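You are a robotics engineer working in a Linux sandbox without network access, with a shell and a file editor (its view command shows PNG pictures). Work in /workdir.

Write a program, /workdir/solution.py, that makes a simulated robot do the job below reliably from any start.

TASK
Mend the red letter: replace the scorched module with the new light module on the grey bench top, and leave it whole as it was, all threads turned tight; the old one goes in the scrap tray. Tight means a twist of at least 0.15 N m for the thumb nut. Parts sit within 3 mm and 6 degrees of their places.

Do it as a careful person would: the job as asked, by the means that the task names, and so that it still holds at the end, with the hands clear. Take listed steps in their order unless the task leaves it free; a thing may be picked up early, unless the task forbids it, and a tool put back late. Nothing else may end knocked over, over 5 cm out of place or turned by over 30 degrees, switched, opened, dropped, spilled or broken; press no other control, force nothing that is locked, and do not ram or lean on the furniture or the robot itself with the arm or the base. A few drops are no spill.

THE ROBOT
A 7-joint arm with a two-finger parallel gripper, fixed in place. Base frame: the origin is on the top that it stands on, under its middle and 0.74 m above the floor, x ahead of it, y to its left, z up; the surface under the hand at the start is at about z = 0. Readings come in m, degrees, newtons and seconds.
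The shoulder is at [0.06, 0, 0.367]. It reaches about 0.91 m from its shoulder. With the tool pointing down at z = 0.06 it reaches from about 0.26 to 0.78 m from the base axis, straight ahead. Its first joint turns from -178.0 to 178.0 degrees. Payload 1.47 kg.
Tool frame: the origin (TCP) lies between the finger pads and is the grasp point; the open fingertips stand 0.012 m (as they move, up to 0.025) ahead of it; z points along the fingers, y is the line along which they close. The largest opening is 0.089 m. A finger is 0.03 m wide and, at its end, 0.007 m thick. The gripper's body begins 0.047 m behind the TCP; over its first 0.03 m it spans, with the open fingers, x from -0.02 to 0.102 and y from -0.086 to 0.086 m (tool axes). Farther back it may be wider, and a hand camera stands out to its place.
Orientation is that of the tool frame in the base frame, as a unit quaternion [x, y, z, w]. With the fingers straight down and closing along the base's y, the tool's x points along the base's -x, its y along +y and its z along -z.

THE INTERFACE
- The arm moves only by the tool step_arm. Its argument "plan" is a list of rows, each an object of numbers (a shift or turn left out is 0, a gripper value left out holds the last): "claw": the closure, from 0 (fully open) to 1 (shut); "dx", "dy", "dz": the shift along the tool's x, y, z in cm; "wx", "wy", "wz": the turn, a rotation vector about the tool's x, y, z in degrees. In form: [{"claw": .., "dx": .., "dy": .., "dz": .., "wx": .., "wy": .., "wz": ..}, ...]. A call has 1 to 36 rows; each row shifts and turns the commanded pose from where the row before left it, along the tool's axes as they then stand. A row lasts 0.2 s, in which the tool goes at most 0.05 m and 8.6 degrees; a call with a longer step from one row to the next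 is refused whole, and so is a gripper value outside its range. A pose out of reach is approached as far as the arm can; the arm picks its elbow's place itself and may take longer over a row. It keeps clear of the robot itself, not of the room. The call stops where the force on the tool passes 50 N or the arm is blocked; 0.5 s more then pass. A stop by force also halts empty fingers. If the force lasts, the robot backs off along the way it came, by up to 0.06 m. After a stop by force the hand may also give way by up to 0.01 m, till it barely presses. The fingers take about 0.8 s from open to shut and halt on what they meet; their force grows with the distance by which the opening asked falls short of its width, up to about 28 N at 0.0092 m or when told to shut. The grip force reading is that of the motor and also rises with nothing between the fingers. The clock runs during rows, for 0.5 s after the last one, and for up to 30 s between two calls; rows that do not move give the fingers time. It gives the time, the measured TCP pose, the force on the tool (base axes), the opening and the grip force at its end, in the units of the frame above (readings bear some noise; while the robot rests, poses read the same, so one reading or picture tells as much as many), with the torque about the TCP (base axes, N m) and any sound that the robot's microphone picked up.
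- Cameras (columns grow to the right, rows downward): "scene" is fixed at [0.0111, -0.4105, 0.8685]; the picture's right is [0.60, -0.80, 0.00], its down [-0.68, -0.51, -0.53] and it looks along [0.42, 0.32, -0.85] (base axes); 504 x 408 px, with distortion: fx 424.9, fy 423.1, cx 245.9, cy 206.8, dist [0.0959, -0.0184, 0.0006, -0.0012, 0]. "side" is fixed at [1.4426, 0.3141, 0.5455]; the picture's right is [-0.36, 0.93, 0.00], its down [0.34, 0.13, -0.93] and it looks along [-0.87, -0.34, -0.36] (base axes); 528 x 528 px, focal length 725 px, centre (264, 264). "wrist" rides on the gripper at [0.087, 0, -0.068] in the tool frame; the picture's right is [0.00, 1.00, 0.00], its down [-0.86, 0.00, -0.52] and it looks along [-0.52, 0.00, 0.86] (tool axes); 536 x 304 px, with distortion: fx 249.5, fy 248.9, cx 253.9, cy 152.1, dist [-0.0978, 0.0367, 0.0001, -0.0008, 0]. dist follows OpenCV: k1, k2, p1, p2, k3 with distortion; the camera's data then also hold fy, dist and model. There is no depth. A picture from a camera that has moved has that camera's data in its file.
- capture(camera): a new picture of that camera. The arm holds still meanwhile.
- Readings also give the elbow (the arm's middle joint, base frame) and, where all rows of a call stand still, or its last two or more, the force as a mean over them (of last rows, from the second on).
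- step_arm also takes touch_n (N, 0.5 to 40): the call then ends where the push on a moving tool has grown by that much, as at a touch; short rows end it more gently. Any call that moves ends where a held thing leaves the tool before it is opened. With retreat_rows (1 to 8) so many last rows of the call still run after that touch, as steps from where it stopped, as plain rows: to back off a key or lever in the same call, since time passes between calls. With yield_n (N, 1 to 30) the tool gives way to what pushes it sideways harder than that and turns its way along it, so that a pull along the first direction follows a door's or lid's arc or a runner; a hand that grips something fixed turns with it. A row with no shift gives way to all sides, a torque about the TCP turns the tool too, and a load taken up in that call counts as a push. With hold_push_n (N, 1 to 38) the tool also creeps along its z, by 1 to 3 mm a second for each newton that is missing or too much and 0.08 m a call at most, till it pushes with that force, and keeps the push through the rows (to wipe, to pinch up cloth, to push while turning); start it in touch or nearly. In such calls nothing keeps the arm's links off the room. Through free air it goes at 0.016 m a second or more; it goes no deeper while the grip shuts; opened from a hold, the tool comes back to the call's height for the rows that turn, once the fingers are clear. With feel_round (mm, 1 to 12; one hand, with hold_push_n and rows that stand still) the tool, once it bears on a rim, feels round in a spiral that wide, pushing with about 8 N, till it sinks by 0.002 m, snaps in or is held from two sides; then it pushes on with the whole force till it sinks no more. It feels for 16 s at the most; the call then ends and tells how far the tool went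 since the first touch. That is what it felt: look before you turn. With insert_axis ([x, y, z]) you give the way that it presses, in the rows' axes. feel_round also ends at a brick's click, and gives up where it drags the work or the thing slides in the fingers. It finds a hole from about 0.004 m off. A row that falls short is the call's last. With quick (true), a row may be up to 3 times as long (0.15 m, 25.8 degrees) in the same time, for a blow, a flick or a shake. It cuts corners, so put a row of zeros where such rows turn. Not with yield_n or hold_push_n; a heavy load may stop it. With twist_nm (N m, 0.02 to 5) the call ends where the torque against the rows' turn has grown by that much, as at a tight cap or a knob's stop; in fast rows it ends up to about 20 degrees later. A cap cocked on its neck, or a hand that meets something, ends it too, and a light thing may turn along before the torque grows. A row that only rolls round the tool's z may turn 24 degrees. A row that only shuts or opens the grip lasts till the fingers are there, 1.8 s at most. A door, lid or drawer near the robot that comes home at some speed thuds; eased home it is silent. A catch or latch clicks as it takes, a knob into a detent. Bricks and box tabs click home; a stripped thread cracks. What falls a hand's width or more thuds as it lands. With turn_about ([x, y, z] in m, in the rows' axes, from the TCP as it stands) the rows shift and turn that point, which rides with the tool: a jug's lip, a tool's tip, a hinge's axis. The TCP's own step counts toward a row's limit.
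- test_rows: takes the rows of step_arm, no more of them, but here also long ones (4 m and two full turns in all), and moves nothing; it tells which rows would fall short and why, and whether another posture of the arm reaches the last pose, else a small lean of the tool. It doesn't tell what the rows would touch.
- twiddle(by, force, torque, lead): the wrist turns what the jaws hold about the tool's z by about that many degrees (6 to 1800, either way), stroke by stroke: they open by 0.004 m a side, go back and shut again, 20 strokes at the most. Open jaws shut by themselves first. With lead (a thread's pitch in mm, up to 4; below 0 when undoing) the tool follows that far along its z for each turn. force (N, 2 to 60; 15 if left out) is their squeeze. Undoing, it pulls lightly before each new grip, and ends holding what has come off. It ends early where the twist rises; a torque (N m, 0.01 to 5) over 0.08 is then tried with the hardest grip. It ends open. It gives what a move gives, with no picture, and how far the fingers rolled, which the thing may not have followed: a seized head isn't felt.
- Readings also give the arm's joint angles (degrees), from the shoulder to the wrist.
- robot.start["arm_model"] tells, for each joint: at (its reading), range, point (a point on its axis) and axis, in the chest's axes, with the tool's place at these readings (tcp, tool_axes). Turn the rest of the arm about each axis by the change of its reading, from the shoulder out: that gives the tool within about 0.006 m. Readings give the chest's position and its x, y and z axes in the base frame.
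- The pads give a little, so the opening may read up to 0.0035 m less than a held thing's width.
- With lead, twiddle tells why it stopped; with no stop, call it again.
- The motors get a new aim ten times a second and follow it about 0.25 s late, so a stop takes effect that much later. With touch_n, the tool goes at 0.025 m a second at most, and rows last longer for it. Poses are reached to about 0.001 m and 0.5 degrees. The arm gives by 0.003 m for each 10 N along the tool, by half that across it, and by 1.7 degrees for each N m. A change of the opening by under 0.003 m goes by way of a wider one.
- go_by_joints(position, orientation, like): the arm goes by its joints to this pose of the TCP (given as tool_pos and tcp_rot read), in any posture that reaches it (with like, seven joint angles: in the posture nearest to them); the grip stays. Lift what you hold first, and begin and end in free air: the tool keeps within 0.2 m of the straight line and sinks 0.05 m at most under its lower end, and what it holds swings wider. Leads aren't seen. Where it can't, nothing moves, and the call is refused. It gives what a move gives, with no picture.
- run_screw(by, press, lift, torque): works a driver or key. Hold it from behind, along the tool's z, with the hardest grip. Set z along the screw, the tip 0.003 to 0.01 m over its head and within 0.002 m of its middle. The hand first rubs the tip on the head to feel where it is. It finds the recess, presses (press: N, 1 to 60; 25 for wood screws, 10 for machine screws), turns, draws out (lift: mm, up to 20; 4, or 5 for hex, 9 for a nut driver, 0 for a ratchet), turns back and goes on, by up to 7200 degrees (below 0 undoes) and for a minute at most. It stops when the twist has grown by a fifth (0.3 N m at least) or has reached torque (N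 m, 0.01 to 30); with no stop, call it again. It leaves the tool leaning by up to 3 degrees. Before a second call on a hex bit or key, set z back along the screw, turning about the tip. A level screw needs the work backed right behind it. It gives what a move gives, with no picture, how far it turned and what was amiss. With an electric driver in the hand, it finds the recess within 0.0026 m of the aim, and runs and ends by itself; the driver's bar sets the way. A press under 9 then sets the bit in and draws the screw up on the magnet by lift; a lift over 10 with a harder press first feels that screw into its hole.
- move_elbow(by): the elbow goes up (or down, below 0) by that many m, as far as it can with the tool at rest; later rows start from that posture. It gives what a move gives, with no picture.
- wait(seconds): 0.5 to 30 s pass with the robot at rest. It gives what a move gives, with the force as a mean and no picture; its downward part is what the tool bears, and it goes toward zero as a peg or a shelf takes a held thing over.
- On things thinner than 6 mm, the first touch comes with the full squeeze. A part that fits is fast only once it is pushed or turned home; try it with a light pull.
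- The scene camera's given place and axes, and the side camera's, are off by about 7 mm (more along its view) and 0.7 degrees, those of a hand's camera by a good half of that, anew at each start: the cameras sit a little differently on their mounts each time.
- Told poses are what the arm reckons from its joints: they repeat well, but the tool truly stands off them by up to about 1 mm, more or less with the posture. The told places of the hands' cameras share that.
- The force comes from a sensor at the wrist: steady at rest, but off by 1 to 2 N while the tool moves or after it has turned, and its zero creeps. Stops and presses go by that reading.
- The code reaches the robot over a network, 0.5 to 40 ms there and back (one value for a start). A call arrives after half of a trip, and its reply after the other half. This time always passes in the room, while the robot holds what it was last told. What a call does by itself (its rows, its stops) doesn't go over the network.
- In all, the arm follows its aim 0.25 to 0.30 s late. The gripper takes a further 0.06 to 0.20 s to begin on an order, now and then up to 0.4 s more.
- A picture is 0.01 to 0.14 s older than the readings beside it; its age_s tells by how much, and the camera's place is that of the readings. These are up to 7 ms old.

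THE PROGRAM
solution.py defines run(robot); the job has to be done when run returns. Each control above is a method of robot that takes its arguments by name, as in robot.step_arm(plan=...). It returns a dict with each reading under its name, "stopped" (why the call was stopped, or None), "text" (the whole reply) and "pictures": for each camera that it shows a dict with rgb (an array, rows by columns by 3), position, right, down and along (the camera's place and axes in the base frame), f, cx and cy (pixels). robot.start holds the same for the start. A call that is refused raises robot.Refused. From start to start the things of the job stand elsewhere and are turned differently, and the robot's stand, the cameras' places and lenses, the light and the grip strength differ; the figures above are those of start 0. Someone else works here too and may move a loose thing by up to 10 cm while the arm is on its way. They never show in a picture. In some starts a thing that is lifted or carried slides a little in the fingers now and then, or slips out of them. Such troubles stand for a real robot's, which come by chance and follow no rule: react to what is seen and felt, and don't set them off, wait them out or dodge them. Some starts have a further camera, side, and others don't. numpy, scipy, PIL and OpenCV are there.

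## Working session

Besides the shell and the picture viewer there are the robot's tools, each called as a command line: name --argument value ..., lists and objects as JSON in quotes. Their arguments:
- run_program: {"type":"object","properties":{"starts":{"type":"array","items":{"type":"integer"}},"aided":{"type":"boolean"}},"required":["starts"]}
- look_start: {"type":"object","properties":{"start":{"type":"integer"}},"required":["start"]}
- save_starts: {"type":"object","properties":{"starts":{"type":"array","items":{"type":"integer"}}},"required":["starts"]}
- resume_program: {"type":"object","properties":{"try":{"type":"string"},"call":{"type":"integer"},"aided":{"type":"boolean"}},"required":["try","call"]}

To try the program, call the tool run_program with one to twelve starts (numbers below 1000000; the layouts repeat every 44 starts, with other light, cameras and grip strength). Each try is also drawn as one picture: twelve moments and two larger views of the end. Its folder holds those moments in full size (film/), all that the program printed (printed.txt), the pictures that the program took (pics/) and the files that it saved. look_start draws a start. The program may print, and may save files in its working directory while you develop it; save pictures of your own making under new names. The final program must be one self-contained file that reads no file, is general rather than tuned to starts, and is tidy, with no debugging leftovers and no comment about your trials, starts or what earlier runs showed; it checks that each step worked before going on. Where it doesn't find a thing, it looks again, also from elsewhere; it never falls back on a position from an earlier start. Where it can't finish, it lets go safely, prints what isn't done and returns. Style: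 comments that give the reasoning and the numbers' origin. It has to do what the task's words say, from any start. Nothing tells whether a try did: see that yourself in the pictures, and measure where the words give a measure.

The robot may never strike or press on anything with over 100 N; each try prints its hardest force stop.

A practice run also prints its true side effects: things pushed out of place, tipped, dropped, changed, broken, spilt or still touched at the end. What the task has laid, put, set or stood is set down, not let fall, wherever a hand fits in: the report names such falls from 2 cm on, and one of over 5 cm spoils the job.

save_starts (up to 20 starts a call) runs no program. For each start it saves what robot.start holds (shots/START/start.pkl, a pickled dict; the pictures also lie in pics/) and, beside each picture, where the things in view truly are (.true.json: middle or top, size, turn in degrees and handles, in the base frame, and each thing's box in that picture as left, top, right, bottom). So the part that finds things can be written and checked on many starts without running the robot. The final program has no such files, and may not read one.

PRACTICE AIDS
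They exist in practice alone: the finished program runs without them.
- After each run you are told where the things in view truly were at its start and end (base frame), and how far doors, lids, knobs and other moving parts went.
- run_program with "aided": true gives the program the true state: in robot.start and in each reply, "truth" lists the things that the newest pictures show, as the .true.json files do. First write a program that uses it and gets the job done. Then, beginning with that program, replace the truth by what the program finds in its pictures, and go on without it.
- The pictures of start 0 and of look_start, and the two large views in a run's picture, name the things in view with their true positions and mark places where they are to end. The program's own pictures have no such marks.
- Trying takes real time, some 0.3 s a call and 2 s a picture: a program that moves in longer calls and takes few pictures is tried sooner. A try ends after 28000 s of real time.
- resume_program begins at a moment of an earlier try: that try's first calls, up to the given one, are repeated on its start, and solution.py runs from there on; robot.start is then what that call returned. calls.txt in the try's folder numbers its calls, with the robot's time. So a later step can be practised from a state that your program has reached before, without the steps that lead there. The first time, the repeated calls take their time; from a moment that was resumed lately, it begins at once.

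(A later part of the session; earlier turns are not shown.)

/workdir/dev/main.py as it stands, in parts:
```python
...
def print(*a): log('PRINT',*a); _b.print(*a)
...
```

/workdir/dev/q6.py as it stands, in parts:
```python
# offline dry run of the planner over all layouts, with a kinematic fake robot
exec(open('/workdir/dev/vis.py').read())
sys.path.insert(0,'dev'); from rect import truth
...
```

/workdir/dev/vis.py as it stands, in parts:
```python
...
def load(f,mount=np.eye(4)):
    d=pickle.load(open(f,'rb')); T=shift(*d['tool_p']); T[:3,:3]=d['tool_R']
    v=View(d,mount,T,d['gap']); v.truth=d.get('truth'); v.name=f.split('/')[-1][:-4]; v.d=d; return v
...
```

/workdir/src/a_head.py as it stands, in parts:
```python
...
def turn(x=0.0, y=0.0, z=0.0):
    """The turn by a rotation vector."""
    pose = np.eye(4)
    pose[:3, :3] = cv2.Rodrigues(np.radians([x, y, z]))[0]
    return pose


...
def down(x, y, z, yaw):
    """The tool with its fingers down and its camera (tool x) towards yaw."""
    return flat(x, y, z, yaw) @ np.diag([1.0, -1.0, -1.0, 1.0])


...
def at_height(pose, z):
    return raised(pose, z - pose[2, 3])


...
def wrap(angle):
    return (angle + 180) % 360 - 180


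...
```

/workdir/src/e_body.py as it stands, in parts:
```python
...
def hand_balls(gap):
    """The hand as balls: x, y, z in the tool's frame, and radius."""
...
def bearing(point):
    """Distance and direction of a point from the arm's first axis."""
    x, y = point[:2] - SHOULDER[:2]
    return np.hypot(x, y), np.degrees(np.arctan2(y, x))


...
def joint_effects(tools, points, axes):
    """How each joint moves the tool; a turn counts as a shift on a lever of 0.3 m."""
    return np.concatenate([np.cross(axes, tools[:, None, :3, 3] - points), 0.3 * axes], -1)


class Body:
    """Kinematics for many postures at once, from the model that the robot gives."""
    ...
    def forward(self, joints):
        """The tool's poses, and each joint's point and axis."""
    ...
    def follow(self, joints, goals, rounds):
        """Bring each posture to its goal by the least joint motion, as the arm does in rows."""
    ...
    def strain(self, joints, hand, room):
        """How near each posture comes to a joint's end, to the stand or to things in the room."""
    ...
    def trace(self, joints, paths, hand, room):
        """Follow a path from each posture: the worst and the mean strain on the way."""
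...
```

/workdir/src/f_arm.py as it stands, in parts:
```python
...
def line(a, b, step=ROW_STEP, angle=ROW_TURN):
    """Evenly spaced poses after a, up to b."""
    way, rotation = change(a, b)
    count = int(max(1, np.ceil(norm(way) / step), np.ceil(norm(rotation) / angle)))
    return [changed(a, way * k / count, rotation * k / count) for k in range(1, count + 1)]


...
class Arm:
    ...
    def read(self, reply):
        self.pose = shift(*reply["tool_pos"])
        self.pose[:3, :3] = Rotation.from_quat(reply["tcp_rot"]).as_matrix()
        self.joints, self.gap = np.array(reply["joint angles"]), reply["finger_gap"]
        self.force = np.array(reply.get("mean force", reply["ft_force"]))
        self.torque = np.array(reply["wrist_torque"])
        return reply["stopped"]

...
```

```bash
cd /workdir && cat > dev/q7.py <<'E'
exec(open('/workdir/dev/vis.py').read())
b=Body(pickle.load(open('shots/0/start.pkl','rb')))
rng=np.random.default_rng(0); hand=hand_balls(0.036); room=lambda p:p[...,2]+1
for P in ((0.252,-0.091,0.078),(0.202,-0.091,0.078),(0.202,-0.041,0.078),(0.145,-0.191,0.043)):
    r,az=bearing(np.array(P)); G=down(*P,az if P[2]>0.05 else 0)
    seeds=np.column_stack([az+rng.uniform(-130,130,600),rng.uniform(-60,70,600),rng.uniform(-130,130,600),np.full(600,150),rng.uniform(-170,170,600),rng.uniform(-60,70,600),rng.uniform(-170,170,600)])
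    q,e=b.follow(seeds,np.repeat(G[None],600,0),30); q=wrap(q[e<1e-4]); q[:,3]%=360
    s=b.strain(q,hand,room); t,pts,ax=b.forward(q); sv=np.linalg.svd(joint_effects(t,pts,ax))[1][:,-1]
    w1,_,q1=b.trace(q,[line(G,G@turn(z=90))]*len(q),hand,room); w2,_,q2=b.trace(q,[line(G,G@turn(z=-90))]*len(q),hand,room); w3,_,q3=b.trace(q,[line(G,at_height(G,0.17),0.01)]*len(q),hand,room)
    print(P,'r %.3f az %.0f'%(r,az)); shown=[]
    for i in np.argsort(s+w1+w2+w3+0.002*abs(q[:,2])):
        if all(abs(q[i]-o).max()>40 for o in shown) and len(shown)<6: shown.append(q[i]); print('  ',np.round(q[i]),'s %.1f sv %.0f elbow'%(s[i],sv[i]*1e3),pts[i,3],'roll %.1f %.1f up %.1f'%(w1[i],w2[i],w3[i]),np.round(q1[i]-q2[i]))
E
python dev/q7.py; grep -E "twist_nm" runs/010_start18/log.txt | sed 's/.* q //' | cut -c1-45 | head -13
```

```text
(0.252, -0.091, 0.078) r 0.212 az -25
   [-139.   57.   81.  171.  -93.   56.   55.] s 0.0 sv 80 elbow [-0.1  -0.2   0.52] roll 0.0 0.0 up 0.9 [ -1.   5.  -0.   0.  -2.   5. 180.]
   [-91. -56.  99. 171.  93.  55. -55.] s 0.0 sv 79 elbow [0.12 0.25 0.52] roll 0.0 0.0 up 0.9 [ -1.   5.  -0.  -0.  -1.  -4. 180.]
   [ 88.  52. -81. 171.  92.  51. -55.] s 0.0 sv 74 elbow [0.12 0.23 0.54] roll 0.0 0.0 up 1.1 [ -1.  -3.  -0.  -0.  -1.  -3. 180.]
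   [ 40. -61. -99. 171. -94.  60.  55.] s 0.1 sv 84 elbow [-0.11 -0.21  0.5 ] roll 0.2 0.1 up 0.8 [ -1.  -7.  -1.   0.  -2.   6. 179.]
   [ 50. -17. -99. 172. -74.  18.  50.] s 1.5 sv 24 elbow [ 0.04 -0.11  0.64] roll 4.8 1.1 up 3.4 [ -1.  24.  11.   5.  33. -22. 159.]
   [-130.   17.   81.  172.  -74.   17.   49.] s 1.7 sv 24 elbow [ 0.04 -0.1   0.65] roll 4.9 1.3 up 3.5 [ -2. -24.  11.   5.  33. -22. 158.]
(0.202, -0.091, 0.078) r 0.169 az -33
   [-147.  -35.   97.  173.  -93.  -35.   78.] s 0.4 sv 41 elbow [0.23 0.05 0.6 ] roll 0.7 0.4 up 0.1 [  3. -12.  -0.   1.   6. -11. 178.]
   [ 33.  37. -83. 173. -92. -37.  78.] s 0.4 sv 43 elbow [0.24 0.06 0.6 ] roll 0.7 0.4 up 0.2 [  2.   8.   0.   0.   3.  -8. 179.]
   [-98.  34.  83. 173.  94. -34. -78.] s 0.4 sv 40 elbow [ 0.09 -0.17  0.61] roll 0.5 0.7 up 0.1 [  4. -14.  -1.  -1.   8.  13. 177.]
   [ 82. -35. -97. 173.  93. -35. -78.] s 0.4 sv 41 elbow [ 0.09 -0.18  0.6 ] roll 0.5 0.7 up 0.1 [  3.  12.  -0.  -1.   6.  11. 178.]
   [-106.   75.   79.  172.   81.  -73.  -81.] s 1.5 sv 74 elbow [ 0.03 -0.29  0.43] roll 3.5 2.1 up 1.6 [ -3.  16.  -2.  -1.  -4. -15. 177.]
   [ 41.  81. -78. 172. -79. -79.  82.] s 2.9 sv 79 elbow [0.31 0.15 0.4 ] roll 2.9 6.0 up 2.9 [ -4. -18.  -3.   1.  -5.  18. 176.]
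(0.202, -0.041, 0.078) r 0.148 az -16
   [ -61.    9.   66.  170.  128.  -10. -107.] s 3.3 sv 17 elbow [ 0.13 -0.03  0.65] roll 3.3 4.7 up 7.0 [ 41.  -7. -52. -11.  46.   6. 122.]
   [  30.    9.  -67.  170. -127.  -10.  106.] s 3.3 sv 17 elbow [ 0.14 -0.01  0.65] roll 5.6 3.3 up 7.0 [ 41.   8. -51.  11.  47.  -7. 123.]
   [-151.   -9.  113.  170. -127.  -10.  106.] s 3.3 sv 17 elbow [ 0.14 -0.01  0.65] roll 5.4 4.7 up 7.0 [ 41.  -8. -52.  11.  46.  -7. 123.]
   [ 110.  -10. -103.  173.  119.  -11.  -95.] s 2.9 sv 19 elbow [ 0.13 -0.04  0.65] roll 3.3 10.1 up 7.0 [ 35.  15. -40. -10.  45.  13. 130.]
   [  89.  -81. -104.  176.   77.  -80.  -79.] s 6.9 sv 69 elbow [ 0.11 -0.29  0.4 ] roll 6.8 7.5 up 7.0 [ -5. -21.  -5.  -1.  -6. -21. 174.]
   [-122.  -77.  103.  177.  -78.  -76.   78.] s 7.0 sv 67 elbow [0.26 0.22 0.42] roll 7.9 7.0 up 7.0 [ -4.  20.  -5.   1.  -6.  19. 175.]
(0.145, -0.191, 0.043) r 0.209 az -66
   [ -71.   19.  -14.  160. -114.   -5.   31.] s 24.6 sv 15 elbow [ 0.1  -0.14  0.63] roll 17.4 26.5 up 20.2 [-26.  -5.  13.  12.  53.   9. 113.]
   [-26.  29. -55. 167. -80. -24.   2.] s 24.6 sv 27 elbow [ 0.19 -0.11  0.61] roll 17.4 26.5 up 20.2 [-29. -22.  25.   6.  18.  24. 154.]
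   [  0.  73. -70. 163. -76. -68.  18.] s 24.6 sv 83 elbow [ 0.35 -0.05  0.44] roll 17.4 26.5 up 20.2 [ -9. -26.   2.   2.  -6.  24. 172.]
   [   4.  -67. -112.  169. -107.   63.   -8.] s 24.6 sv 95 elbow [-0.21 -0.07  0.46] roll 17.4 26.5 up 20.2 [-11. -22.  -0.   2.  -6.  22. 173.]
   [  34.  -28. -127.  166.  -99.   22.    4.] s 24.6 sv 52 elbow [-0.05 -0.13  0.61] roll 17.4 26.5 up 20.2 [-15.  -9.  12.   1.  -1.  11. 177.]
   [-137.   86.   71.  162.   73.  -81. -154.] s 24.6 sv 96 elbow [-0.12 -0.24  0.37] roll 17.4 30.1 up 20.2 [ -7.  20.   0.  -2.  -6. -19. 112.]
[-32, 31, -20, 124, 21, 29, 9] 
[-32, 30, -20, 124, 21, 29, 9] 
[-32, 31, -20, 123, 21, 29, 9] 
[-32, 31, -20, 124, 21, 28, 9] 
[-32, 31, -20, 124, 21, 28, 9] 
[-33, 31, -20, 123, 21, 29, 9] 
[-32, 31, -20, 124, 21, 28, 9] 
[-32, 31, -20, 123, 21, 28, 9] 
[-33, 32, -20, 123, 21, 28, 9] 
[-33, 32, -20, 123, 21, 28, 8] 
[-33, 32, -20, 123, 21, 28, 9] 
[-33, 32, -19, 123, 21, 28, 9] 
[-37, 31, -16, 124, 18, 27, -7] {'stopped': '
```

```bash
cd /workdir; ls; wc -l src/* dev/*.py; cat src/a_head.py src/b_parts.py
```

```text
dev
pics
runs
shots
solution.py
src
start0
    94 src/a_head.py
   163 src/b_parts.py
   149 src/c_view.py
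    87 src/d_search.py
   138 src/e_body.py
    54 src/e_room.py
   186 src/f_arm.py
   497 src/g_job.py
    15 dev/balls.py
    89 dev/base0.py
     5 dev/k.py
    15 dev/list.py
    12 dev/list2.py
     8 dev/main.py
    58 dev/meas.py
    10 dev/mont.py
    17 dev/q1.py
    13 dev/q2.py
    15 dev/q3.py
    16 dev/q4.py
    19 dev/q5.py
    35 dev/q6.py
    12 dev/q7.py
    25 dev/rect.py
    26 dev/t1.py
    15 dev/t2.py
    27 dev/t3.py
    25 dev/t4.py
    52 dev/t5.py
    50 dev/t6.py
    19 dev/t7.py
    16 dev/t8.py
    13 dev/view.py
    27 dev/vis.py
    49 dev/wrap.py
  2051 total
"""Mend the red letter.

The leaflet gives the stack, from the bottom: plaque with two studs, four light
modules in cradles, reflector plate, red shell, two thumb nuts. The program
takes it down to the modules, swaps the scorched one and builds it up again.

Lengths are in m, angles in degrees. A pose is a 4 x 4 matrix in the base frame.
"""
import cv2
import numpy as np
from scipy.spatial.transform import Rotation


class Trouble(Exception):
    """A step that can't be finished."""


class Lost(Trouble):
    """The thing that was held has left the fingers."""


class OutOfReach(Trouble):
    """The arm can't make the move that was asked."""


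# ---------------------------------------------------------------- poses

def shift(x=0.0, y=0.0, z=0.0):
    pose = np.eye(4)
    pose[:3, 3] = x, y, z
    return pose


def turn(x=0.0, y=0.0, z=0.0):
    """The turn by a rotation vector."""
    pose = np.eye(4)
    pose[:3, :3] = cv2.Rodrigues(np.radians([x, y, z]))[0]
    return pose


def flat(x, y, z, yaw):
    """The pose of a thing that lies level."""
    return shift(x, y, z) @ turn(z=yaw)


def down(x, y, z, yaw):
    """The tool with its fingers down and its camera (tool x) towards yaw."""
    return flat(x, y, z, yaw) @ np.diag([1.0, -1.0, -1.0, 1.0])


def raised(pose, by):
    return shift(z=by) @ pose


def at_height(pose, z):
    return raised(pose, z - pose[2, 3])


def inv(pose):
    return np.linalg.inv(pose)


def apply(pose, points):
    return np.asarray(points, float) @ pose[:3, :3].T + pose[:3, 3]


def yaw_of(pose):
    return np.degrees(np.arctan2(pose[1, 0], pose[0, 0]))


def tilt_of(pose):
    return np.degrees(np.arccos(np.clip(pose[2, 2], -1, 1)))


def wrap(angle):
    return (angle + 180) % 360 - 180


def change(a, b):
    """The shift and the rotation vector, in base axes, that lead from a to b."""
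    return b[:3, 3] - a[:3, 3], Rotation.from_matrix(b[:3, :3] @ a[:3, :3].T).as_rotvec(degrees=True)


def changed(pose, step, rotation=(0, 0, 0)):
    """The pose shifted, and turned about its own origin, in base axes."""
    new = turn(*rotation) @ pose
    new[:3, 3] = pose[:3, 3] + step
    return new


def norm(vectors):
    return np.linalg.norm(vectors, axis=-1)


# ---------------------------------------------------------------- the parts
# Sizes are measured on the parts. The letter's frame has its origin on the bench
# under the middle of the shell, x along the foot of the L and y up its stem.
# Each loose part has its origin in the middle of its underside.

PLAQUE_TOP = 0.010
PLAQUE_X, PLAQUE_Y = (-0.1038, 0.1004), (-0.125, 0.125)
BOARD_WIDTH, BOARD_TOP = 0.048, 0.013
STUDS = ((-0.048, 0.0824), (0.054, -0.074))
STUD_RADIUS, STUD_TOP = 0.003, 0.059
# Cradles: x, y and the direction of the long side.
CRADLES = ((-0.048, 0.038, 90), (-0.048, -0.018, 90), (-0.044, -0.074, 0), (0.011, -0.074, 0))
CRADLE_LENGTH, CRADLE_WIDTH, CRADLE_TOP = 0.0432, 0.025, 0.017
MODULE_LENGTH, MODULE_WIDTH, MODULE_HEIGHT = 0.036, 0.018, 0.011
PLATE_SEAT, PLATE_WIDTH, PLATE_HEIGHT = 0.024, 0.044, 0.004
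LENS_RADIUS, LENS_HOLE_RADIUS = 0.0055, 0.0075
SHELL_WIDTH, SHELL_HEIGHT = 0.056, 0.040
SHELL_TOP = PLAQUE_TOP + SHELL_HEIGHT
NUT_WIDTH, NUT_HEIGHT, NUT_FACE_RADIUS = 0.023, 0.014, 0.0095
TRAY_LENGTH, TRAY_WIDTH, TRAY_HEIGHT, TRAY_FLOOR = 0.120, 0.090, 0.025, 0.004


def ell(width):
    """The outline of the L with strokes of this width; their middle lines meet at (x, y)."""
    x, y, h = -0.048, -0.074, width / 2
    return np.array([(x - h, y - h), (h - x, y - h), (h - x, y + h),
                     (x + h, y + h), (x + h, h - y), (x - h, h - y)])


def rectangle(xs, ys):
    return np.array([(xs[0], ys[0]), (xs[1], ys[0]), (xs[1], ys[1]), (xs[0], ys[1])])


def oblong(length, width):
    return rectangle((-length / 2, length / 2), (-width / 2, width / 2))


def circle(x, y, radius, count=24):
    angles = np.linspace(0, 2 * np.pi, count, endpoint=False)
    return np.column_stack([x + radius * np.cos(angles), y + radius * np.sin(angles)])


def lifted(outline, z):
    return np.column_stack([outline, np.full(len(outline), z)])


class Shape:
    """A part as points on its edges, with the boxes that hide what is behind them."""

    def __init__(self, spacing):
        self.spacing = spacing
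        self.points, self.tangents = np.zeros((0, 3)), np.zeros((0, 3))
        self.boxes, self.posts = [], []

    def add(self, points, tangents):
        self.points = np.vstack([self.points, points])
        self.tangents = np.vstack([self.tangents, np.broadcast_to(tangents, points.shape)])
        return self

    def line(self, a, b):
        length = norm(b - a)
        count = max(1, int(length / self.spacing))
        return self.add(a + np.outer((np.arange(count) + 1) / (count + 1), b - a), (b - a) / length)

    def loop(self, outline, z):
        corners = lifted(outline, z)
        for a, b in zip(corners, np.roll(corners, -1, axis=0)):
            self.line(a, b)
        return self

    def ring(self, x, y, z, radius, count=16):
        spokes = circle(0, 0, 1, count)
        return self.add(lifted(spokes * radius + (x, y), z), lifted(spokes[:, ::-1] * (-1, 1), 0))

    def post(self, x, y, radius, low, high, count=6):
        """An upright cylinder, whose two edges depend on where it is seen from."""
        self.posts.append((np.array([x, y]), radius, np.linspace(low, high, count)))
        return self

    def solid(self, outline, low, high):
        """A rectangle as one box, or the L as its foot and its stem."""
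        for far in (2, 4) if len(outline) == 6 else (2,):
            self.boxes.append((np.append(outline[0], low), np.append(outline[far], high)))
        return self

    def block(self, outline, low, high):
        return self.loop(outline, low).loop(outline, high).solid(outline, low, high)

    def edges(self, eye):
        points, tangents = [self.points], [self.tangents]
        for middle, radius, heights in self.posts:
            away = eye[:2] - middle
            half = np.arccos(min(1.0, radius / norm(away)))
            for angle in np.arctan2(away[1], away[0]) + np.array([-half, half]):
                foot = middle + radius * np.array([np.cos(angle), np.sin(angle)])
                points.append([(*foot, z) for z in heights])
                tangents.append([(0, 0, 1)] * len(heights))
        return np.vstack(points), np.vstack(tangents)

    def distance(self, pose, points):
        """How far points are from the boxes; below 0 inside one."""
        points = apply(inv(pose), points)
        beyond = [np.maximum(low - points, points - high) for low, high in self.boxes]
        return np.min([norm(np.maximum(b, 0)) + np.minimum(b.max(-1), 0) for b in beyond], axis=0)

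    def hides(self, pose, eye, points, grow):
        """Which points can't be seen from the eye, with the boxes grown by that much."""
        back = inv(pose)
        eye, points = apply(back, eye), apply(back, points)
        rays = points - eye + 1e-12
        hidden = np.zeros(points.shape[:-1], bool)
        for low, high in self.boxes:
            a, b = (low - grow - eye) / rays, (high + grow - eye) / rays
            enter, leave = np.minimum(a, b).max(-1), np.maximum(a, b).min(-1)
            hidden |= (enter < leave) & (enter < 1) & (leave > 0)
        return hidden


def plaque_shape():
    return Shape(0.006).block(rectangle(PLAQUE_X, PLAQUE_Y), 0, PLAQUE_TOP)


def board_shape():
    """The plaque with the circuit board and the studs laid bare."""
    shape = plaque_shape().loop(ell(BOARD_WIDTH), BOARD_TOP)
    for x, y in STUDS:
        shape.post(x, y, STUD_RADIUS, PLATE_SEAT + 0.008, STUD_TOP - 0.003)
    return shape


def plate_shape():
    shape = Shape(0.004).loop(ell(PLATE_WIDTH), PLATE_HEIGHT).solid(ell(PLATE_WIDTH), 0, PLATE_HEIGHT)
    for x, y, _ in CRADLES:
        shape.ring(x, y, PLATE_HEIGHT, LENS_HOLE_RADIUS, 12)
    return shape


PLAQUE, BOARD, PLATE = plaque_shape(), board_shape(), plate_shape()
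SHELL = Shape(0.004).block(ell(SHELL_WIDTH), 0, SHELL_HEIGHT)
MODULE = (Shape(0.002).loop(oblong(MODULE_LENGTH, MODULE_WIDTH), MODULE_HEIGHT)
          .solid(oblong(MODULE_LENGTH, MODULE_WIDTH), 0, MODULE_HEIGHT))
NUT = Shape(1).ring(0, 0, NUT_HEIGHT, NUT_FACE_RADIUS, 32).solid(oblong(NUT_WIDTH, NUT_WIDTH), 0, NUT_HEIGHT)
TRAY = Shape(0.008).loop(oblong(TRAY_LENGTH, TRAY_WIDTH), TRAY_HEIGHT)


def tip_reach(gap):
    """How far the fingertips stand ahead of the TCP.

    They ride on links 0.055 long, which gives the stated 0.012 when open and 0.025 at most.
    """
    return np.sqrt(0.055 ** 2 - (gap / 2 - 0.009) ** 2) - 0.030


def finger_shape(gap):
    """The fingers and their knuckles in the tool's frame, as they block the wrist camera."""
    shape, tip = Shape(1), tip_reach(gap)
    for thick, short in ((0.009, 0), (0.014, 0.018), (0.035, 0.038)):
        for side in (-1, 1):
            across = sorted((side * gap / 2, side * (gap / 2 + thick)))
            shape.solid(rectangle((-0.015, 0.015), across), -0.06, tip - short)
    return shape
```

```bash
cd /workdir; cat src/c_view.py src/d_search.py
```

```text
# ---------------------------------------------------------------- measuring in pictures

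class View:
    """A picture with its camera; a wrist picture also knows the tool and the fingers."""

    def __init__(self, picture, mount=np.eye(4), tool=None, gap=0.0):
        self.rgb = np.asarray(picture["rgb"], np.float32)
        self.smooth = cv2.GaussianBlur(self.rgb, (0, 0), 0.6)
        self.told = shift(*picture["position"])
        axes = np.column_stack([picture["right"], picture["down"], picture["along"]])
        self.told[:3, :3] = Rotation.from_matrix(axes).as_matrix()
        self.pose = self.told @ mount
        self.focal = np.array([picture["f"], picture.get("fy", picture["f"])])
        # The told centre counts from the picture's corner, OpenCV from the first pixel's middle.
        self.centre = np.array([picture["cx"], picture["cy"]]) - 0.5
        self.dist = np.asarray(picture.get("dist", np.zeros(5)), float)
        self.tool = tool
        self.fingers = [] if tool is None else [(finger_shape(gap), tool)]

    @property
    def eye(self):
        return self.pose[:3, 3]

    def project(self, points):
        local = (np.asarray(points, float) - self.eye) @ self.pose[:3, :3]
        depth = np.maximum(local[..., 2], 1e-4)
        # Far outside the picture the lens polynomial would fold points back into it.
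        x, y = np.clip(local[..., 0] / depth, -1.5, 1.5), np.clip(local[..., 1] / depth, -1.5, 1.5)
        k1, k2, p1, p2, k3 = self.dist
        r = x * x + y * y
        gain = 1 + r * (k1 + r * (k2 + r * k3))
        bent = np.stack([x * gain + 2 * p1 * x * y + p2 * (r + 2 * x * x),
                         y * gain + 2 * p2 * x * y + p1 * (r + 2 * y * y)], -1)
        return bent * self.focal + self.centre

    def shows(self, points, others=()):
        pixels = self.project(points)
        size = np.array(self.rgb.shape[1::-1])
        seen = ((pixels > 3) & (pixels < size - 4)).all(-1)
        for shape, pose in [*self.fingers, *others]:
            seen[seen] = ~shape.hides(pose, self.eye, points[seen], 0.0012)
        return seen

    def colours(self, pixels):
        grid = pixels.reshape(len(pixels), -1, 2).astype(np.float32)
        found = cv2.remap(self.smooth, grid, None, cv2.INTER_CUBIC, borderMode=cv2.BORDER_REPLICATE)
        return found.reshape(*pixels.shape[:-1], 3)

    def match(self, shape, pose, reach, others=()):
        """Look for the picture's edge across each visible edge point, up to reach pixels off.

        Gives the points, how many pixels each moves across its edge per m along the base
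        axes, and the distance to the picture's edge in pixels (nan where there is none).
        """
        points, tangents = shape.edges(apply(inv(pose), self.eye))
        points, tangents = apply(pose, points), tangents @ pose[:3, :3].T
        seen = self.shows(points, others) & ~shape.hides(pose, self.eye, points, -0.00002)
        points, tangents = points[seen], tangents[seen]
        if not len(points):
            return points, points, np.zeros(0)
        pixels = self.project(points)
        slopes = np.stack([(self.project(points + 1e-5 * axis) - pixels) / 1e-5 for axis in np.eye(3)], -1)
        along = np.einsum("nij,nj->ni", slopes, tangents)
        along /= norm(along)[:, None] + 1e-9
        across = along[:, ::-1] * (1, -1)
        steps = np.arange(-reach - 1, reach + 1.1, 0.5)
        line = pixels[:, None] + steps[:, None] * across[:, None]
        profile = np.mean([self.colours(line + side * along[:, None]) for side in (-1, 0, 1)], axis=0)
        strength = norm(profile[:, 2:] - profile[:, :-2])
        before, here, after = strength[:, :-2], strength[:, 1:-1], strength[:, 2:]
        steps = steps[2:-2]
        # Grain makes slopes of about 2 grey levels a pixel. Of the steeper ones a near one is
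        # preferred, since a part's own edge may run beside a stronger one.
        peaks = (here >= before) & (here > after) & (here > 4)
        merit = peaks * np.sqrt(here) * np.exp(-1.5 * (steps / reach) ** 2)
        best = np.arange(len(points)), merit.argmax(1)
        bend = np.minimum(before[best] - 2 * here[best] + after[best], -1e-6)
        misses = steps[best[1]] + 0.25 * (before[best] - after[best]) / bend
        misses[merit[best] == 0] = np.nan
        return points, np.einsum("ni,nij->nj", across, slopes), misses


def weighted(rows, misses, reach):
    """Rows and right sides for least squares, with stray edges weighted down (Cauchy)."""
    found = ~np.isnan(misses)
    weights = 1 / np.sqrt(1 + (misses[found] / (0.25 * reach)) ** 2)
    return rows[found] * weights[:, None], misses[found] * weights


def motion_rows(points, slopes, origin):
    """How edge points move across their edges for a shift (m) and a turn (degrees) about origin."""
    return np.hstack([slopes, np.radians(np.cross(points - origin, slopes))])


# How far a guess may be off: along x, y, z (m) and about them (degrees).
FIXED = (1e-6, 1e-6, 1e-6, 1e-4, 1e-4, 1e-4)
LEVEL = (0.02, 0.02, 1e-6, 1e-4, 1e-4, 10)
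FREE = (0.01, 0.01, 0.01, 10, 10, 10)


def fit(views, shape, guess, slack=LEVEL, reach=6, others=(), axes=np.eye(3)):
    """The pose that lays the shape's edges on those in the views, and the share that then agree.

    The slack is meant along the given axes; others are the (shape, pose) of things in front.
    """
    pose = guess
    prior = np.kron(np.eye(2), axes.T) / np.array(slack)[:, None]
    for span in np.maximum(2, np.round(reach * 0.8 ** np.arange(10))):
        rows, sides = [prior], [prior @ np.concatenate(change(pose, guess))]
        for view in views:
            points, slopes, misses = view.match(shape, pose, span, others)
            more_rows, more_sides = weighted(motion_rows(points, slopes, pose[:3, 3]), misses, span)
            rows.append(more_rows)
            sides.append(more_sides)
        step = np.linalg.lstsq(np.vstack(rows), np.concatenate(sides), rcond=None)[0]
        pose = changed(pose, step[:3], step[3:])
    misses = np.concatenate([view.match(shape, pose, 2, others)[2] for view in views])
    return pose, np.sum(np.abs(misses) < 0.8) / max(len(misses), 12)


def calibrate(views, things, mount):
    """How the wrist camera truly sits against its told place, from views of level things.

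    Seen from other places and with the wrist rolled other ways, an error of the mount moves
    a thing differently in each view, so the mount and the things' poses can be told apart.
    """
    poses = [pose for _, pose in things]
    # The mount is stated to be off by about 4 mm and 0.4 degrees.
    prior = np.diag(1 / np.array([0.004] * 3 + [0.4] * 3 + list(LEVEL) * len(things)))
    for span in (9, 9, 7, 5, 4, 3, 2, 2, 2):
        rows, sides = [prior], [prior[:, :6] @ np.concatenate(change(mount, np.eye(4)))]
        for view in views:
            for i, (shape, _) in enumerate(things):
                others = [(things[k][0], poses[k]) for k in range(i)]
                points, slopes, misses = view.match(shape, poses[i], span, others)
                block = np.zeros((len(points), len(prior)))
                block[:, :6] = -motion_rows(points, slopes, view.eye) @ np.kron(np.eye(2), view.pose[:3, :3])
                block[:, 6 * i + 6:6 * i + 12] = motion_rows(points, slopes, poses[i][:3, 3])
                more_rows, more_sides = weighted(block, misses, span)
                rows.append(more_rows)
                sides.append(more_sides)
        step = np.linalg.lstsq(np.vstack(rows), np.concatenate(sides), rcond=None)[0].reshape(-1, 6)
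        mount = mount @ shift(*step[0, :3]) @ turn(*step[0, 3:])
        poses = [changed(pose, part[:3], part[3:]) for pose, part in zip(poses, step[1:])]
        for view in views:
            view.pose = view.told @ mount
    return mount, poses


# ---------------------------------------------------------------- finding things by colour
# Each measure runs from 0 (no) to 1 (yes) and is a ratio, so that shade doesn't change it.

def redness(rgb):
    """The shell reads 0.55, and about 0.2 where a lamp is mirrored in it."""
    r, g, b = np.moveaxis(rgb, -1, 0)
    return np.interp((r - 2 * g + b) / (r + g + b + 30), (0.03, 0.3), (0, 1))


def yellowness(rgb):
    """Tray, brass and lens read 0.3 to 0.45; the bench under a warm lamp up to 0.06."""
    r, g, b = np.moveaxis(rgb, -1, 0)
    return np.interp((1.4 * g - 0.4 * r - b) / (g + b + 20), (0.1, 0.25), (0, 1))


def relief(rgb):
    """The brightness against that of the surroundings, as a logarithm."""
    grey = np.clip(rgb.mean(-1), 0, 255).astype(np.uint8)
    return np.log((grey + 5.0) / (cv2.medianBlur(grey, 45) + 5.0))


def paleness(rgb):
    return np.interp(relief(rgb), (0.03, 0.25), (0, 1))


def darkness(rgb):
    return np.interp(-relief(rgb), (0.1, 0.4), (0, 1))


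class Part:
    """A kind of thing: its edges, and the marks by which it is found from above.

    A mark is a measure that is high inside one outline and low from there out to a second.
    The marks lie at the given height on the part, which looks the same after a turn by period.
    """

    def __init__(self, name, shape, height, period, cell, marks):
        self.name, self.shape, self.height = name, shape, height
        self.period, self.cell, self.marks = period, cell, marks
        self.radius = max(norm(outer).max() for _, _, outer in marks)

    def stencil(self, outline, yaw):
        half = int(self.radius / self.cell) + 1
        corners = apply(turn(z=yaw), lifted(outline, 0))[:, :2] / self.cell + half + 0.5
        fine = cv2.fillPoly(np.zeros((8 * half + 4,) * 2, np.float32), [np.int32(4 * corners)], 1)
        return cv2.resize(fine, None, fx=0.25, fy=0.25, interpolation=cv2.INTER_AREA)

    def search(self, view, centre, half, count=4):
        """The likeliest (score, pose) within half of the centre, for a part that lies at its height."""
        points = level_grid(centre, half, self.cell, centre[2] + self.height)
        colours, seen = view.colours(view.project(points)), view.shows(points)
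        evidence = [np.float32(measure(colours) * seen) for measure, _, _ in self.marks]
        yaws = np.arange(0, self.period, np.degrees(1.5 * self.cell / self.radius))
        scores = np.ones((len(yaws), *seen.shape), np.float32)
        for score, yaw in zip(scores, yaws):
            for image, (_, inner, outer) in zip(evidence, self.marks):
                inside = self.stencil(inner, yaw)
                around = np.maximum(self.stencil(outer, yaw) - inside, 0)
                kernel = inside / inside.sum() - around / around.sum()
                np.minimum(score, cv2.filter2D(image, -1, kernel, borderType=cv2.BORDER_REPLICATE), out=score)
        best, found = scores.max(0), []
        while len(found) < count and best.max() > 0.25:
            at = np.unravel_index(best.argmax(), best.shape)
            found.append((best[at], flat(*points[at][:2], centre[2], yaws[scores[:, at[0], at[1]].argmax()])))
            best[norm(points - points[at]) < self.radius] = 0
        return found


def level_grid(centre, half, cell, z):
    steps = cell * np.arange(-int(half / cell), int(half / cell) + 1)
    x, y = np.meshgrid(centre[0] + steps, centre[1] + steps)
    return np.stack([x, y, np.full_like(x, z)], -1)


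MODULE_OUTLINE, MODULE_SURROUND = oblong(MODULE_LENGTH, MODULE_WIDTH), oblong(0.05, 0.032)
RED_SHELL = Part("red shell", SHELL, SHELL_HEIGHT, 360, 0.005, [(redness, ell(SHELL_WIDTH), ell(0.12))])
REFLECTOR = Part("reflector plate", PLATE, PLATE_HEIGHT, 360, 0.005, [(paleness, ell(PLATE_WIDTH), ell(0.06))])
NEW_MODULE = Part("new module", MODULE, MODULE_HEIGHT, 180, 0.002,
                  [(paleness, MODULE_OUTLINE, MODULE_SURROUND),
                   (yellowness, circle(0, 0, LENS_RADIUS), MODULE_SURROUND)])
OLD_MODULE = Part("scorched module", MODULE, MODULE_HEIGHT, 180, 0.002, [(darkness, MODULE_OUTLINE, MODULE_SURROUND)])
THUMB_NUT = Part("thumb nut", NUT, NUT_HEIGHT, 1, 0.001,
                 [(yellowness, circle(0, 0, NUT_FACE_RADIUS), circle(0, 0, 0.022))])
SCRAP_TRAY = Part("scrap tray", TRAY, TRAY_HEIGHT / 2, 180, 0.005,
                  [(yellowness, oblong(TRAY_LENGTH, TRAY_WIDTH), oblong(0.17, 0.14))])
```

```bash
cd /workdir; cat src/e_body.py src/e_room.py
```

```text
# ---------------------------------------------------------------- the arm's geometry

SHOULDER = np.array([0.06, 0.0, 0.367])
# The robot's own stand, measured in pictures: the plate under the arm, and the mast on it.
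STAND_LOW, STAND_TOP = 0.06, 0.10
STAND = Shape(1).solid(rectangle((-0.14, 0.14), (-0.135, 0.215)), STAND_LOW, STAND_TOP)
MAST, MAST_RADIUS = np.array([-0.095, 0.17]), 0.03
PEDESTAL_RADIUS, COLUMN_RADIUS = 0.115, 0.06


def hand_balls(gap):
    """The hand as balls: x, y, z in the tool's frame, and radius."""
    finger, knuckle = gap / 2 + 0.010, 0.037 + gap / 3
    return np.array([
        (0, gap / 2, 0.010, 0.016), (0, -gap / 2, 0.010, 0.016),        # fingertips
        (0, finger, -0.015, 0.018), (0, -finger, -0.015, 0.018),
        (0, knuckle, -0.055, 0.020), (0, -knuckle, -0.055, 0.020),
        (0, 0.020, -0.100, 0.038), (0, -0.020, -0.100, 0.038),          # housing
        (0, 0, -0.170, 0.042), (0, 0, -0.245, 0.045),                   # flange and wrist
        (0.088, 0, -0.080, 0.027), (-0.050, 0, -0.100, 0.027)])         # camera, and the box opposite


def bearing(point):
    """Distance and direction of a point from the arm's first axis."""
    x, y = point[:2] - SHOULDER[:2]
    return np.hypot(x, y), np.degrees(np.arctan2(y, x))


def stand_distance(points):
    """How far points are from the robot's fixed parts."""
    ground, z = points[..., :2], points[..., 2]
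    pedestal = np.maximum(norm(ground) - PEDESTAL_RADIUS, z - STAND_LOW)
    # The column widens by 0.03 into the shoulder's housing.
    column = (np.hypot(norm(ground - SHOULDER[:2]), np.maximum(z - SHOULDER[2], 0))
              - COLUMN_RADIUS - np.interp(z, (0.25, 0.33), (0, 0.03)))
    return np.min([STAND.distance(np.eye(4), points), pedestal, column, norm(ground - MAST) - MAST_RADIUS], axis=0)


def crowding(margin, wanted):
    """A cost that is 0 with the wanted margin and 10 with none left."""
    return 10 * np.maximum(1 - margin / wanted, 0) ** 2


def joint_effects(tools, points, axes):
    """How each joint moves the tool; a turn counts as a shift on a lever of 0.3 m."""
    return np.concatenate([np.cross(axes, tools[:, None, :3, 3] - points), 0.3 * axes], -1)


class Body:
    """Kinematics for many postures at once, from the model that the robot gives."""

    def __init__(self, start):
        model = start["arm_model"]
        chest = shift(*start["chest position"])
        chest[:3, :3] = np.transpose(start["chest axes"])
        self.zero, self.limits = np.array(model["at"]), np.array(model["range"])
        self.points = apply(chest, model["point"])
        self.axes = np.array(model["axis"]) @ chest[:3, :3].T
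        self.axes /= norm(self.axes)[:, None]
        tool = shift(*model["tcp"])
        tool[:3, :3] = Rotation.from_matrix(np.transpose(model["tool_axes"])).as_matrix()
        self.tool = chest @ tool

    def forward(self, joints):
        """The tool's poses, and each joint's point and axis."""
        frames = np.tile(np.eye(4), (len(joints), 1, 1))
        points, axes = [], []
        for point, axis, angle in zip(self.points, self.axes, np.radians(joints - self.zero).T):
            points.append(frames[:, :3, :3] @ point + frames[:, :3, 3])
            axes.append(frames[:, :3, :3] @ axis)
            twist = np.zeros((4, 4))
            twist[:3, :3], twist[:3, 3] = np.cross(np.eye(3), axis), np.cross(point, axis)
            angle = angle[:, None, None]
            frames = frames @ (np.eye(4) + np.sin(angle) * twist + (1 - np.cos(angle)) * (twist @ twist))
        return frames @ self.tool, np.stack(points, 1), np.stack(axes, 1)

    def follow(self, joints, goals, rounds):
        """Bring each posture to its goal by the least joint motion, as the arm does in rows."""
        for _ in range(rounds):
            tools, points, axes = self.forward(joints)
            turns = Rotation.from_matrix(goals[:, :3, :3] @ tools[:, :3, :3].transpose(0, 2, 1)).as_rotvec()
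            error = np.hstack([goals[:, :3, 3] - tools[:, :3, 3], 0.3 * turns])
            columns = joint_effects(tools, points, axes)
            square = columns.transpose(0, 2, 1) @ columns + 2e-5 * np.eye(6)
            step = np.degrees(columns @ np.linalg.solve(square, error[..., None]))[..., 0]
            joints = joints + step / np.maximum(1, np.abs(step).max(1, keepdims=True) / 30)
        return joints, norm(error)

    def postures(self, goals):
        """For each goal a spread of postures, with the elbow swung and the forearm rolled.

        Close to the stand only a rolled forearm reaches, as it sets the wrist beside the tool.
        """
        seeds = []
        for goal in goals:
            direction = bearing(goal[:3, 3])[1]
            for swing, roll in ((0, 0), (25, 15), (50, 40), (20, 60), (40, 85), (10, 100), (25, 125), (5, 150),
                                (10, -40), (10, -80), (10, -120)):
                for side in (-1, 1):
                    last = wrap(direction - yaw_of(goal) - side * roll)
                    seeds.append((direction - side * swing, 5, side * swing, 150, side * roll, 25, last))
        each = len(seeds) // len(goals)
        joints, _ = self.follow(np.array(seeds, float), np.repeat(goals, each, axis=0), 14)
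        joints[:, 6] = wrap(joints[:, 6])
        return joints.reshape(len(goals), each, 7)

    def strain(self, joints, hand, room):
        """How near each posture comes to a joint's end, to the stand or to things in the room."""
        tools, points, axes = self.forward(joints)
        elbow = points[:, 3]
        forearm = points[:, None, 4] - np.array([0, 0.08, 0.16, 0.24])[:, None] * axes[:, None, 4]
        middles = np.einsum("nij,kj->nki", tools[:, :3, :3], hand[:, :3]) + tools[:, None, :3, 3]
        middles, radii = np.concatenate([middles, forearm, elbow[:, None]], 1), np.append(hand[:, 3], [0.055] * 5)
        spare = np.minimum(joints - self.limits[:, 0], self.limits[:, 1] - joints).min(1)
        # Walls may stand unseen behind the robot, so the elbow shouldn't stick out backwards.
        ahead = tools[:, :2, 3] - SHOULDER[:2]
        back = -np.sum((elbow[:, :2] - SHOULDER[:2]) * ahead, 1) / norm(ahead)
        # With upper arm and forearm both upright, the tool can't be leant sideways: a singular posture.
        effects = joint_effects(tools, points, axes)
        weakest = np.sqrt(np.abs(np.linalg.eigvalsh(effects.transpose(0, 2, 1) @ effects)[:, 0]))
        return np.max([crowding(spare, 10), crowding(weakest, 0.04), crowding((stand_distance(middles) - radii).min(1), 0.02),
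                       crowding((room(middles) - radii).min(1) + 0.005, 0.03), crowding(0.25 - back, 0.08),
                       crowding(elbow[:, 2] - 0.3, 0.22)], axis=0)

    def trace(self, joints, paths, hand, room):
        """Follow a path from each posture: the worst and the mean strain on the way."""
        worst, mean = np.zeros(len(paths)), np.zeros(len(paths))
        joints, lengths = np.array(joints), np.array([len(path) for path in paths])
        for k in range(lengths.max()):
            alive = np.flatnonzero((k < lengths) & (worst < 30))
            if len(alive):
                joints[alive], error = self.follow(joints[alive], np.array([paths[i][k] for i in alive]), 4)
                strain = self.strain(joints[alive], hand, room) + 100 * (error > 0.002)
                worst[alive] = np.maximum(worst[alive], strain)
                mean[alive] += strain / lengths[alive]
        return worst, mean, joints


# ---------------------------------------------------------------- the bench

def plain_patches(view):
    """Number the patches of a picture that are grey and have no edge in them; the rest is 0."""
    logs = np.log(cv2.GaussianBlur(view.rgb, (0, 0), 1.0) + 10)
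    slopes = [cv2.Sobel(logs.mean(-1), -1, *order) / 8 for order in ((1, 0), (0, 1))]
    # Shadows change by under 2 % a pixel, the edge of the leaflet's paper by 5 % or more.
    plain = (np.hypot(*slopes) < 0.022) & (np.ptp(logs, axis=-1) < 0.35)
    plain = cv2.morphologyEx(np.uint8(plain), cv2.MORPH_OPEN, disc(3))
    return cv2.connectedComponents(plain, connectivity=4)[1]


def disc(radius):
    return cv2.getStructuringElement(cv2.MORPH_ELLIPSE, (2 * int(radius) + 1,) * 2)


class Bench:
    """A map round the letter: where the bench is bare, and where tall things may stand."""

    HALF, CELL = 0.7, 0.005
    # The one tall thing is the leaflet, which leans back from its foot at this slope.
    TALL, SLOPE = 0.27, np.radians(62)

    def __init__(self, views, letter):
        self.points = level_grid(letter[:3, 3], self.HALF, self.CELL, 0)
        beside = PLAQUE.distance(letter, self.points)
        bare = np.zeros(beside.shape, bool)
        for view in views:
            # The bench is that plain patch which borders on the plaque.
            seen = view.shows(self.points, [(SHELL, raised(letter, PLAQUE_TOP)), (PLAQUE, letter)])
            columns, rows = np.int32(view.project(self.points[seen]) + 0.5).T
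            patches = plain_patches(view)[rows, columns]
            border = patches[(beside[seen] > 0.01) & (beside[seen] < 0.025)]
            bare[seen] |= np.isin(patches, [k for k in np.unique(border) if k and np.mean(border == k) > 0.12])
        under_stand = STAND.distance(shift(z=-STAND_LOW), self.points)
        self.elbow_room = self.depth(bare & (under_stand > 0))
        # The letter and the stand are known; gaps no wider than the tray hide only low things.
        low = np.uint8(bare | (beside < 0.015) | (under_stand < 0.06))
        low = cv2.morphologyEx(low, cv2.MORPH_CLOSE, disc(0.07 / self.CELL)) > 0
        self.inside_tall = self.depth(~low) - self.depth(low)

    def depth(self, region):
        return cv2.distanceTransform(np.uint8(region), cv2.DIST_L2, 5) * self.CELL

    def at(self, chart, points):
        cells = np.int32((points[..., :2] - self.points[0, 0, :2]) / self.CELL + 0.5).clip(0, len(chart) - 1)
        return chart[cells[..., 1], cells[..., 0]]

    def distance(self, points):
        """About how far points are from the tall things."""
        z, inside = points[..., 2], self.at(self.inside_tall, points)
        return np.maximum(z * np.cos(self.SLOPE) - inside * np.sin(self.SLOPE), z - self.TALL)
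```

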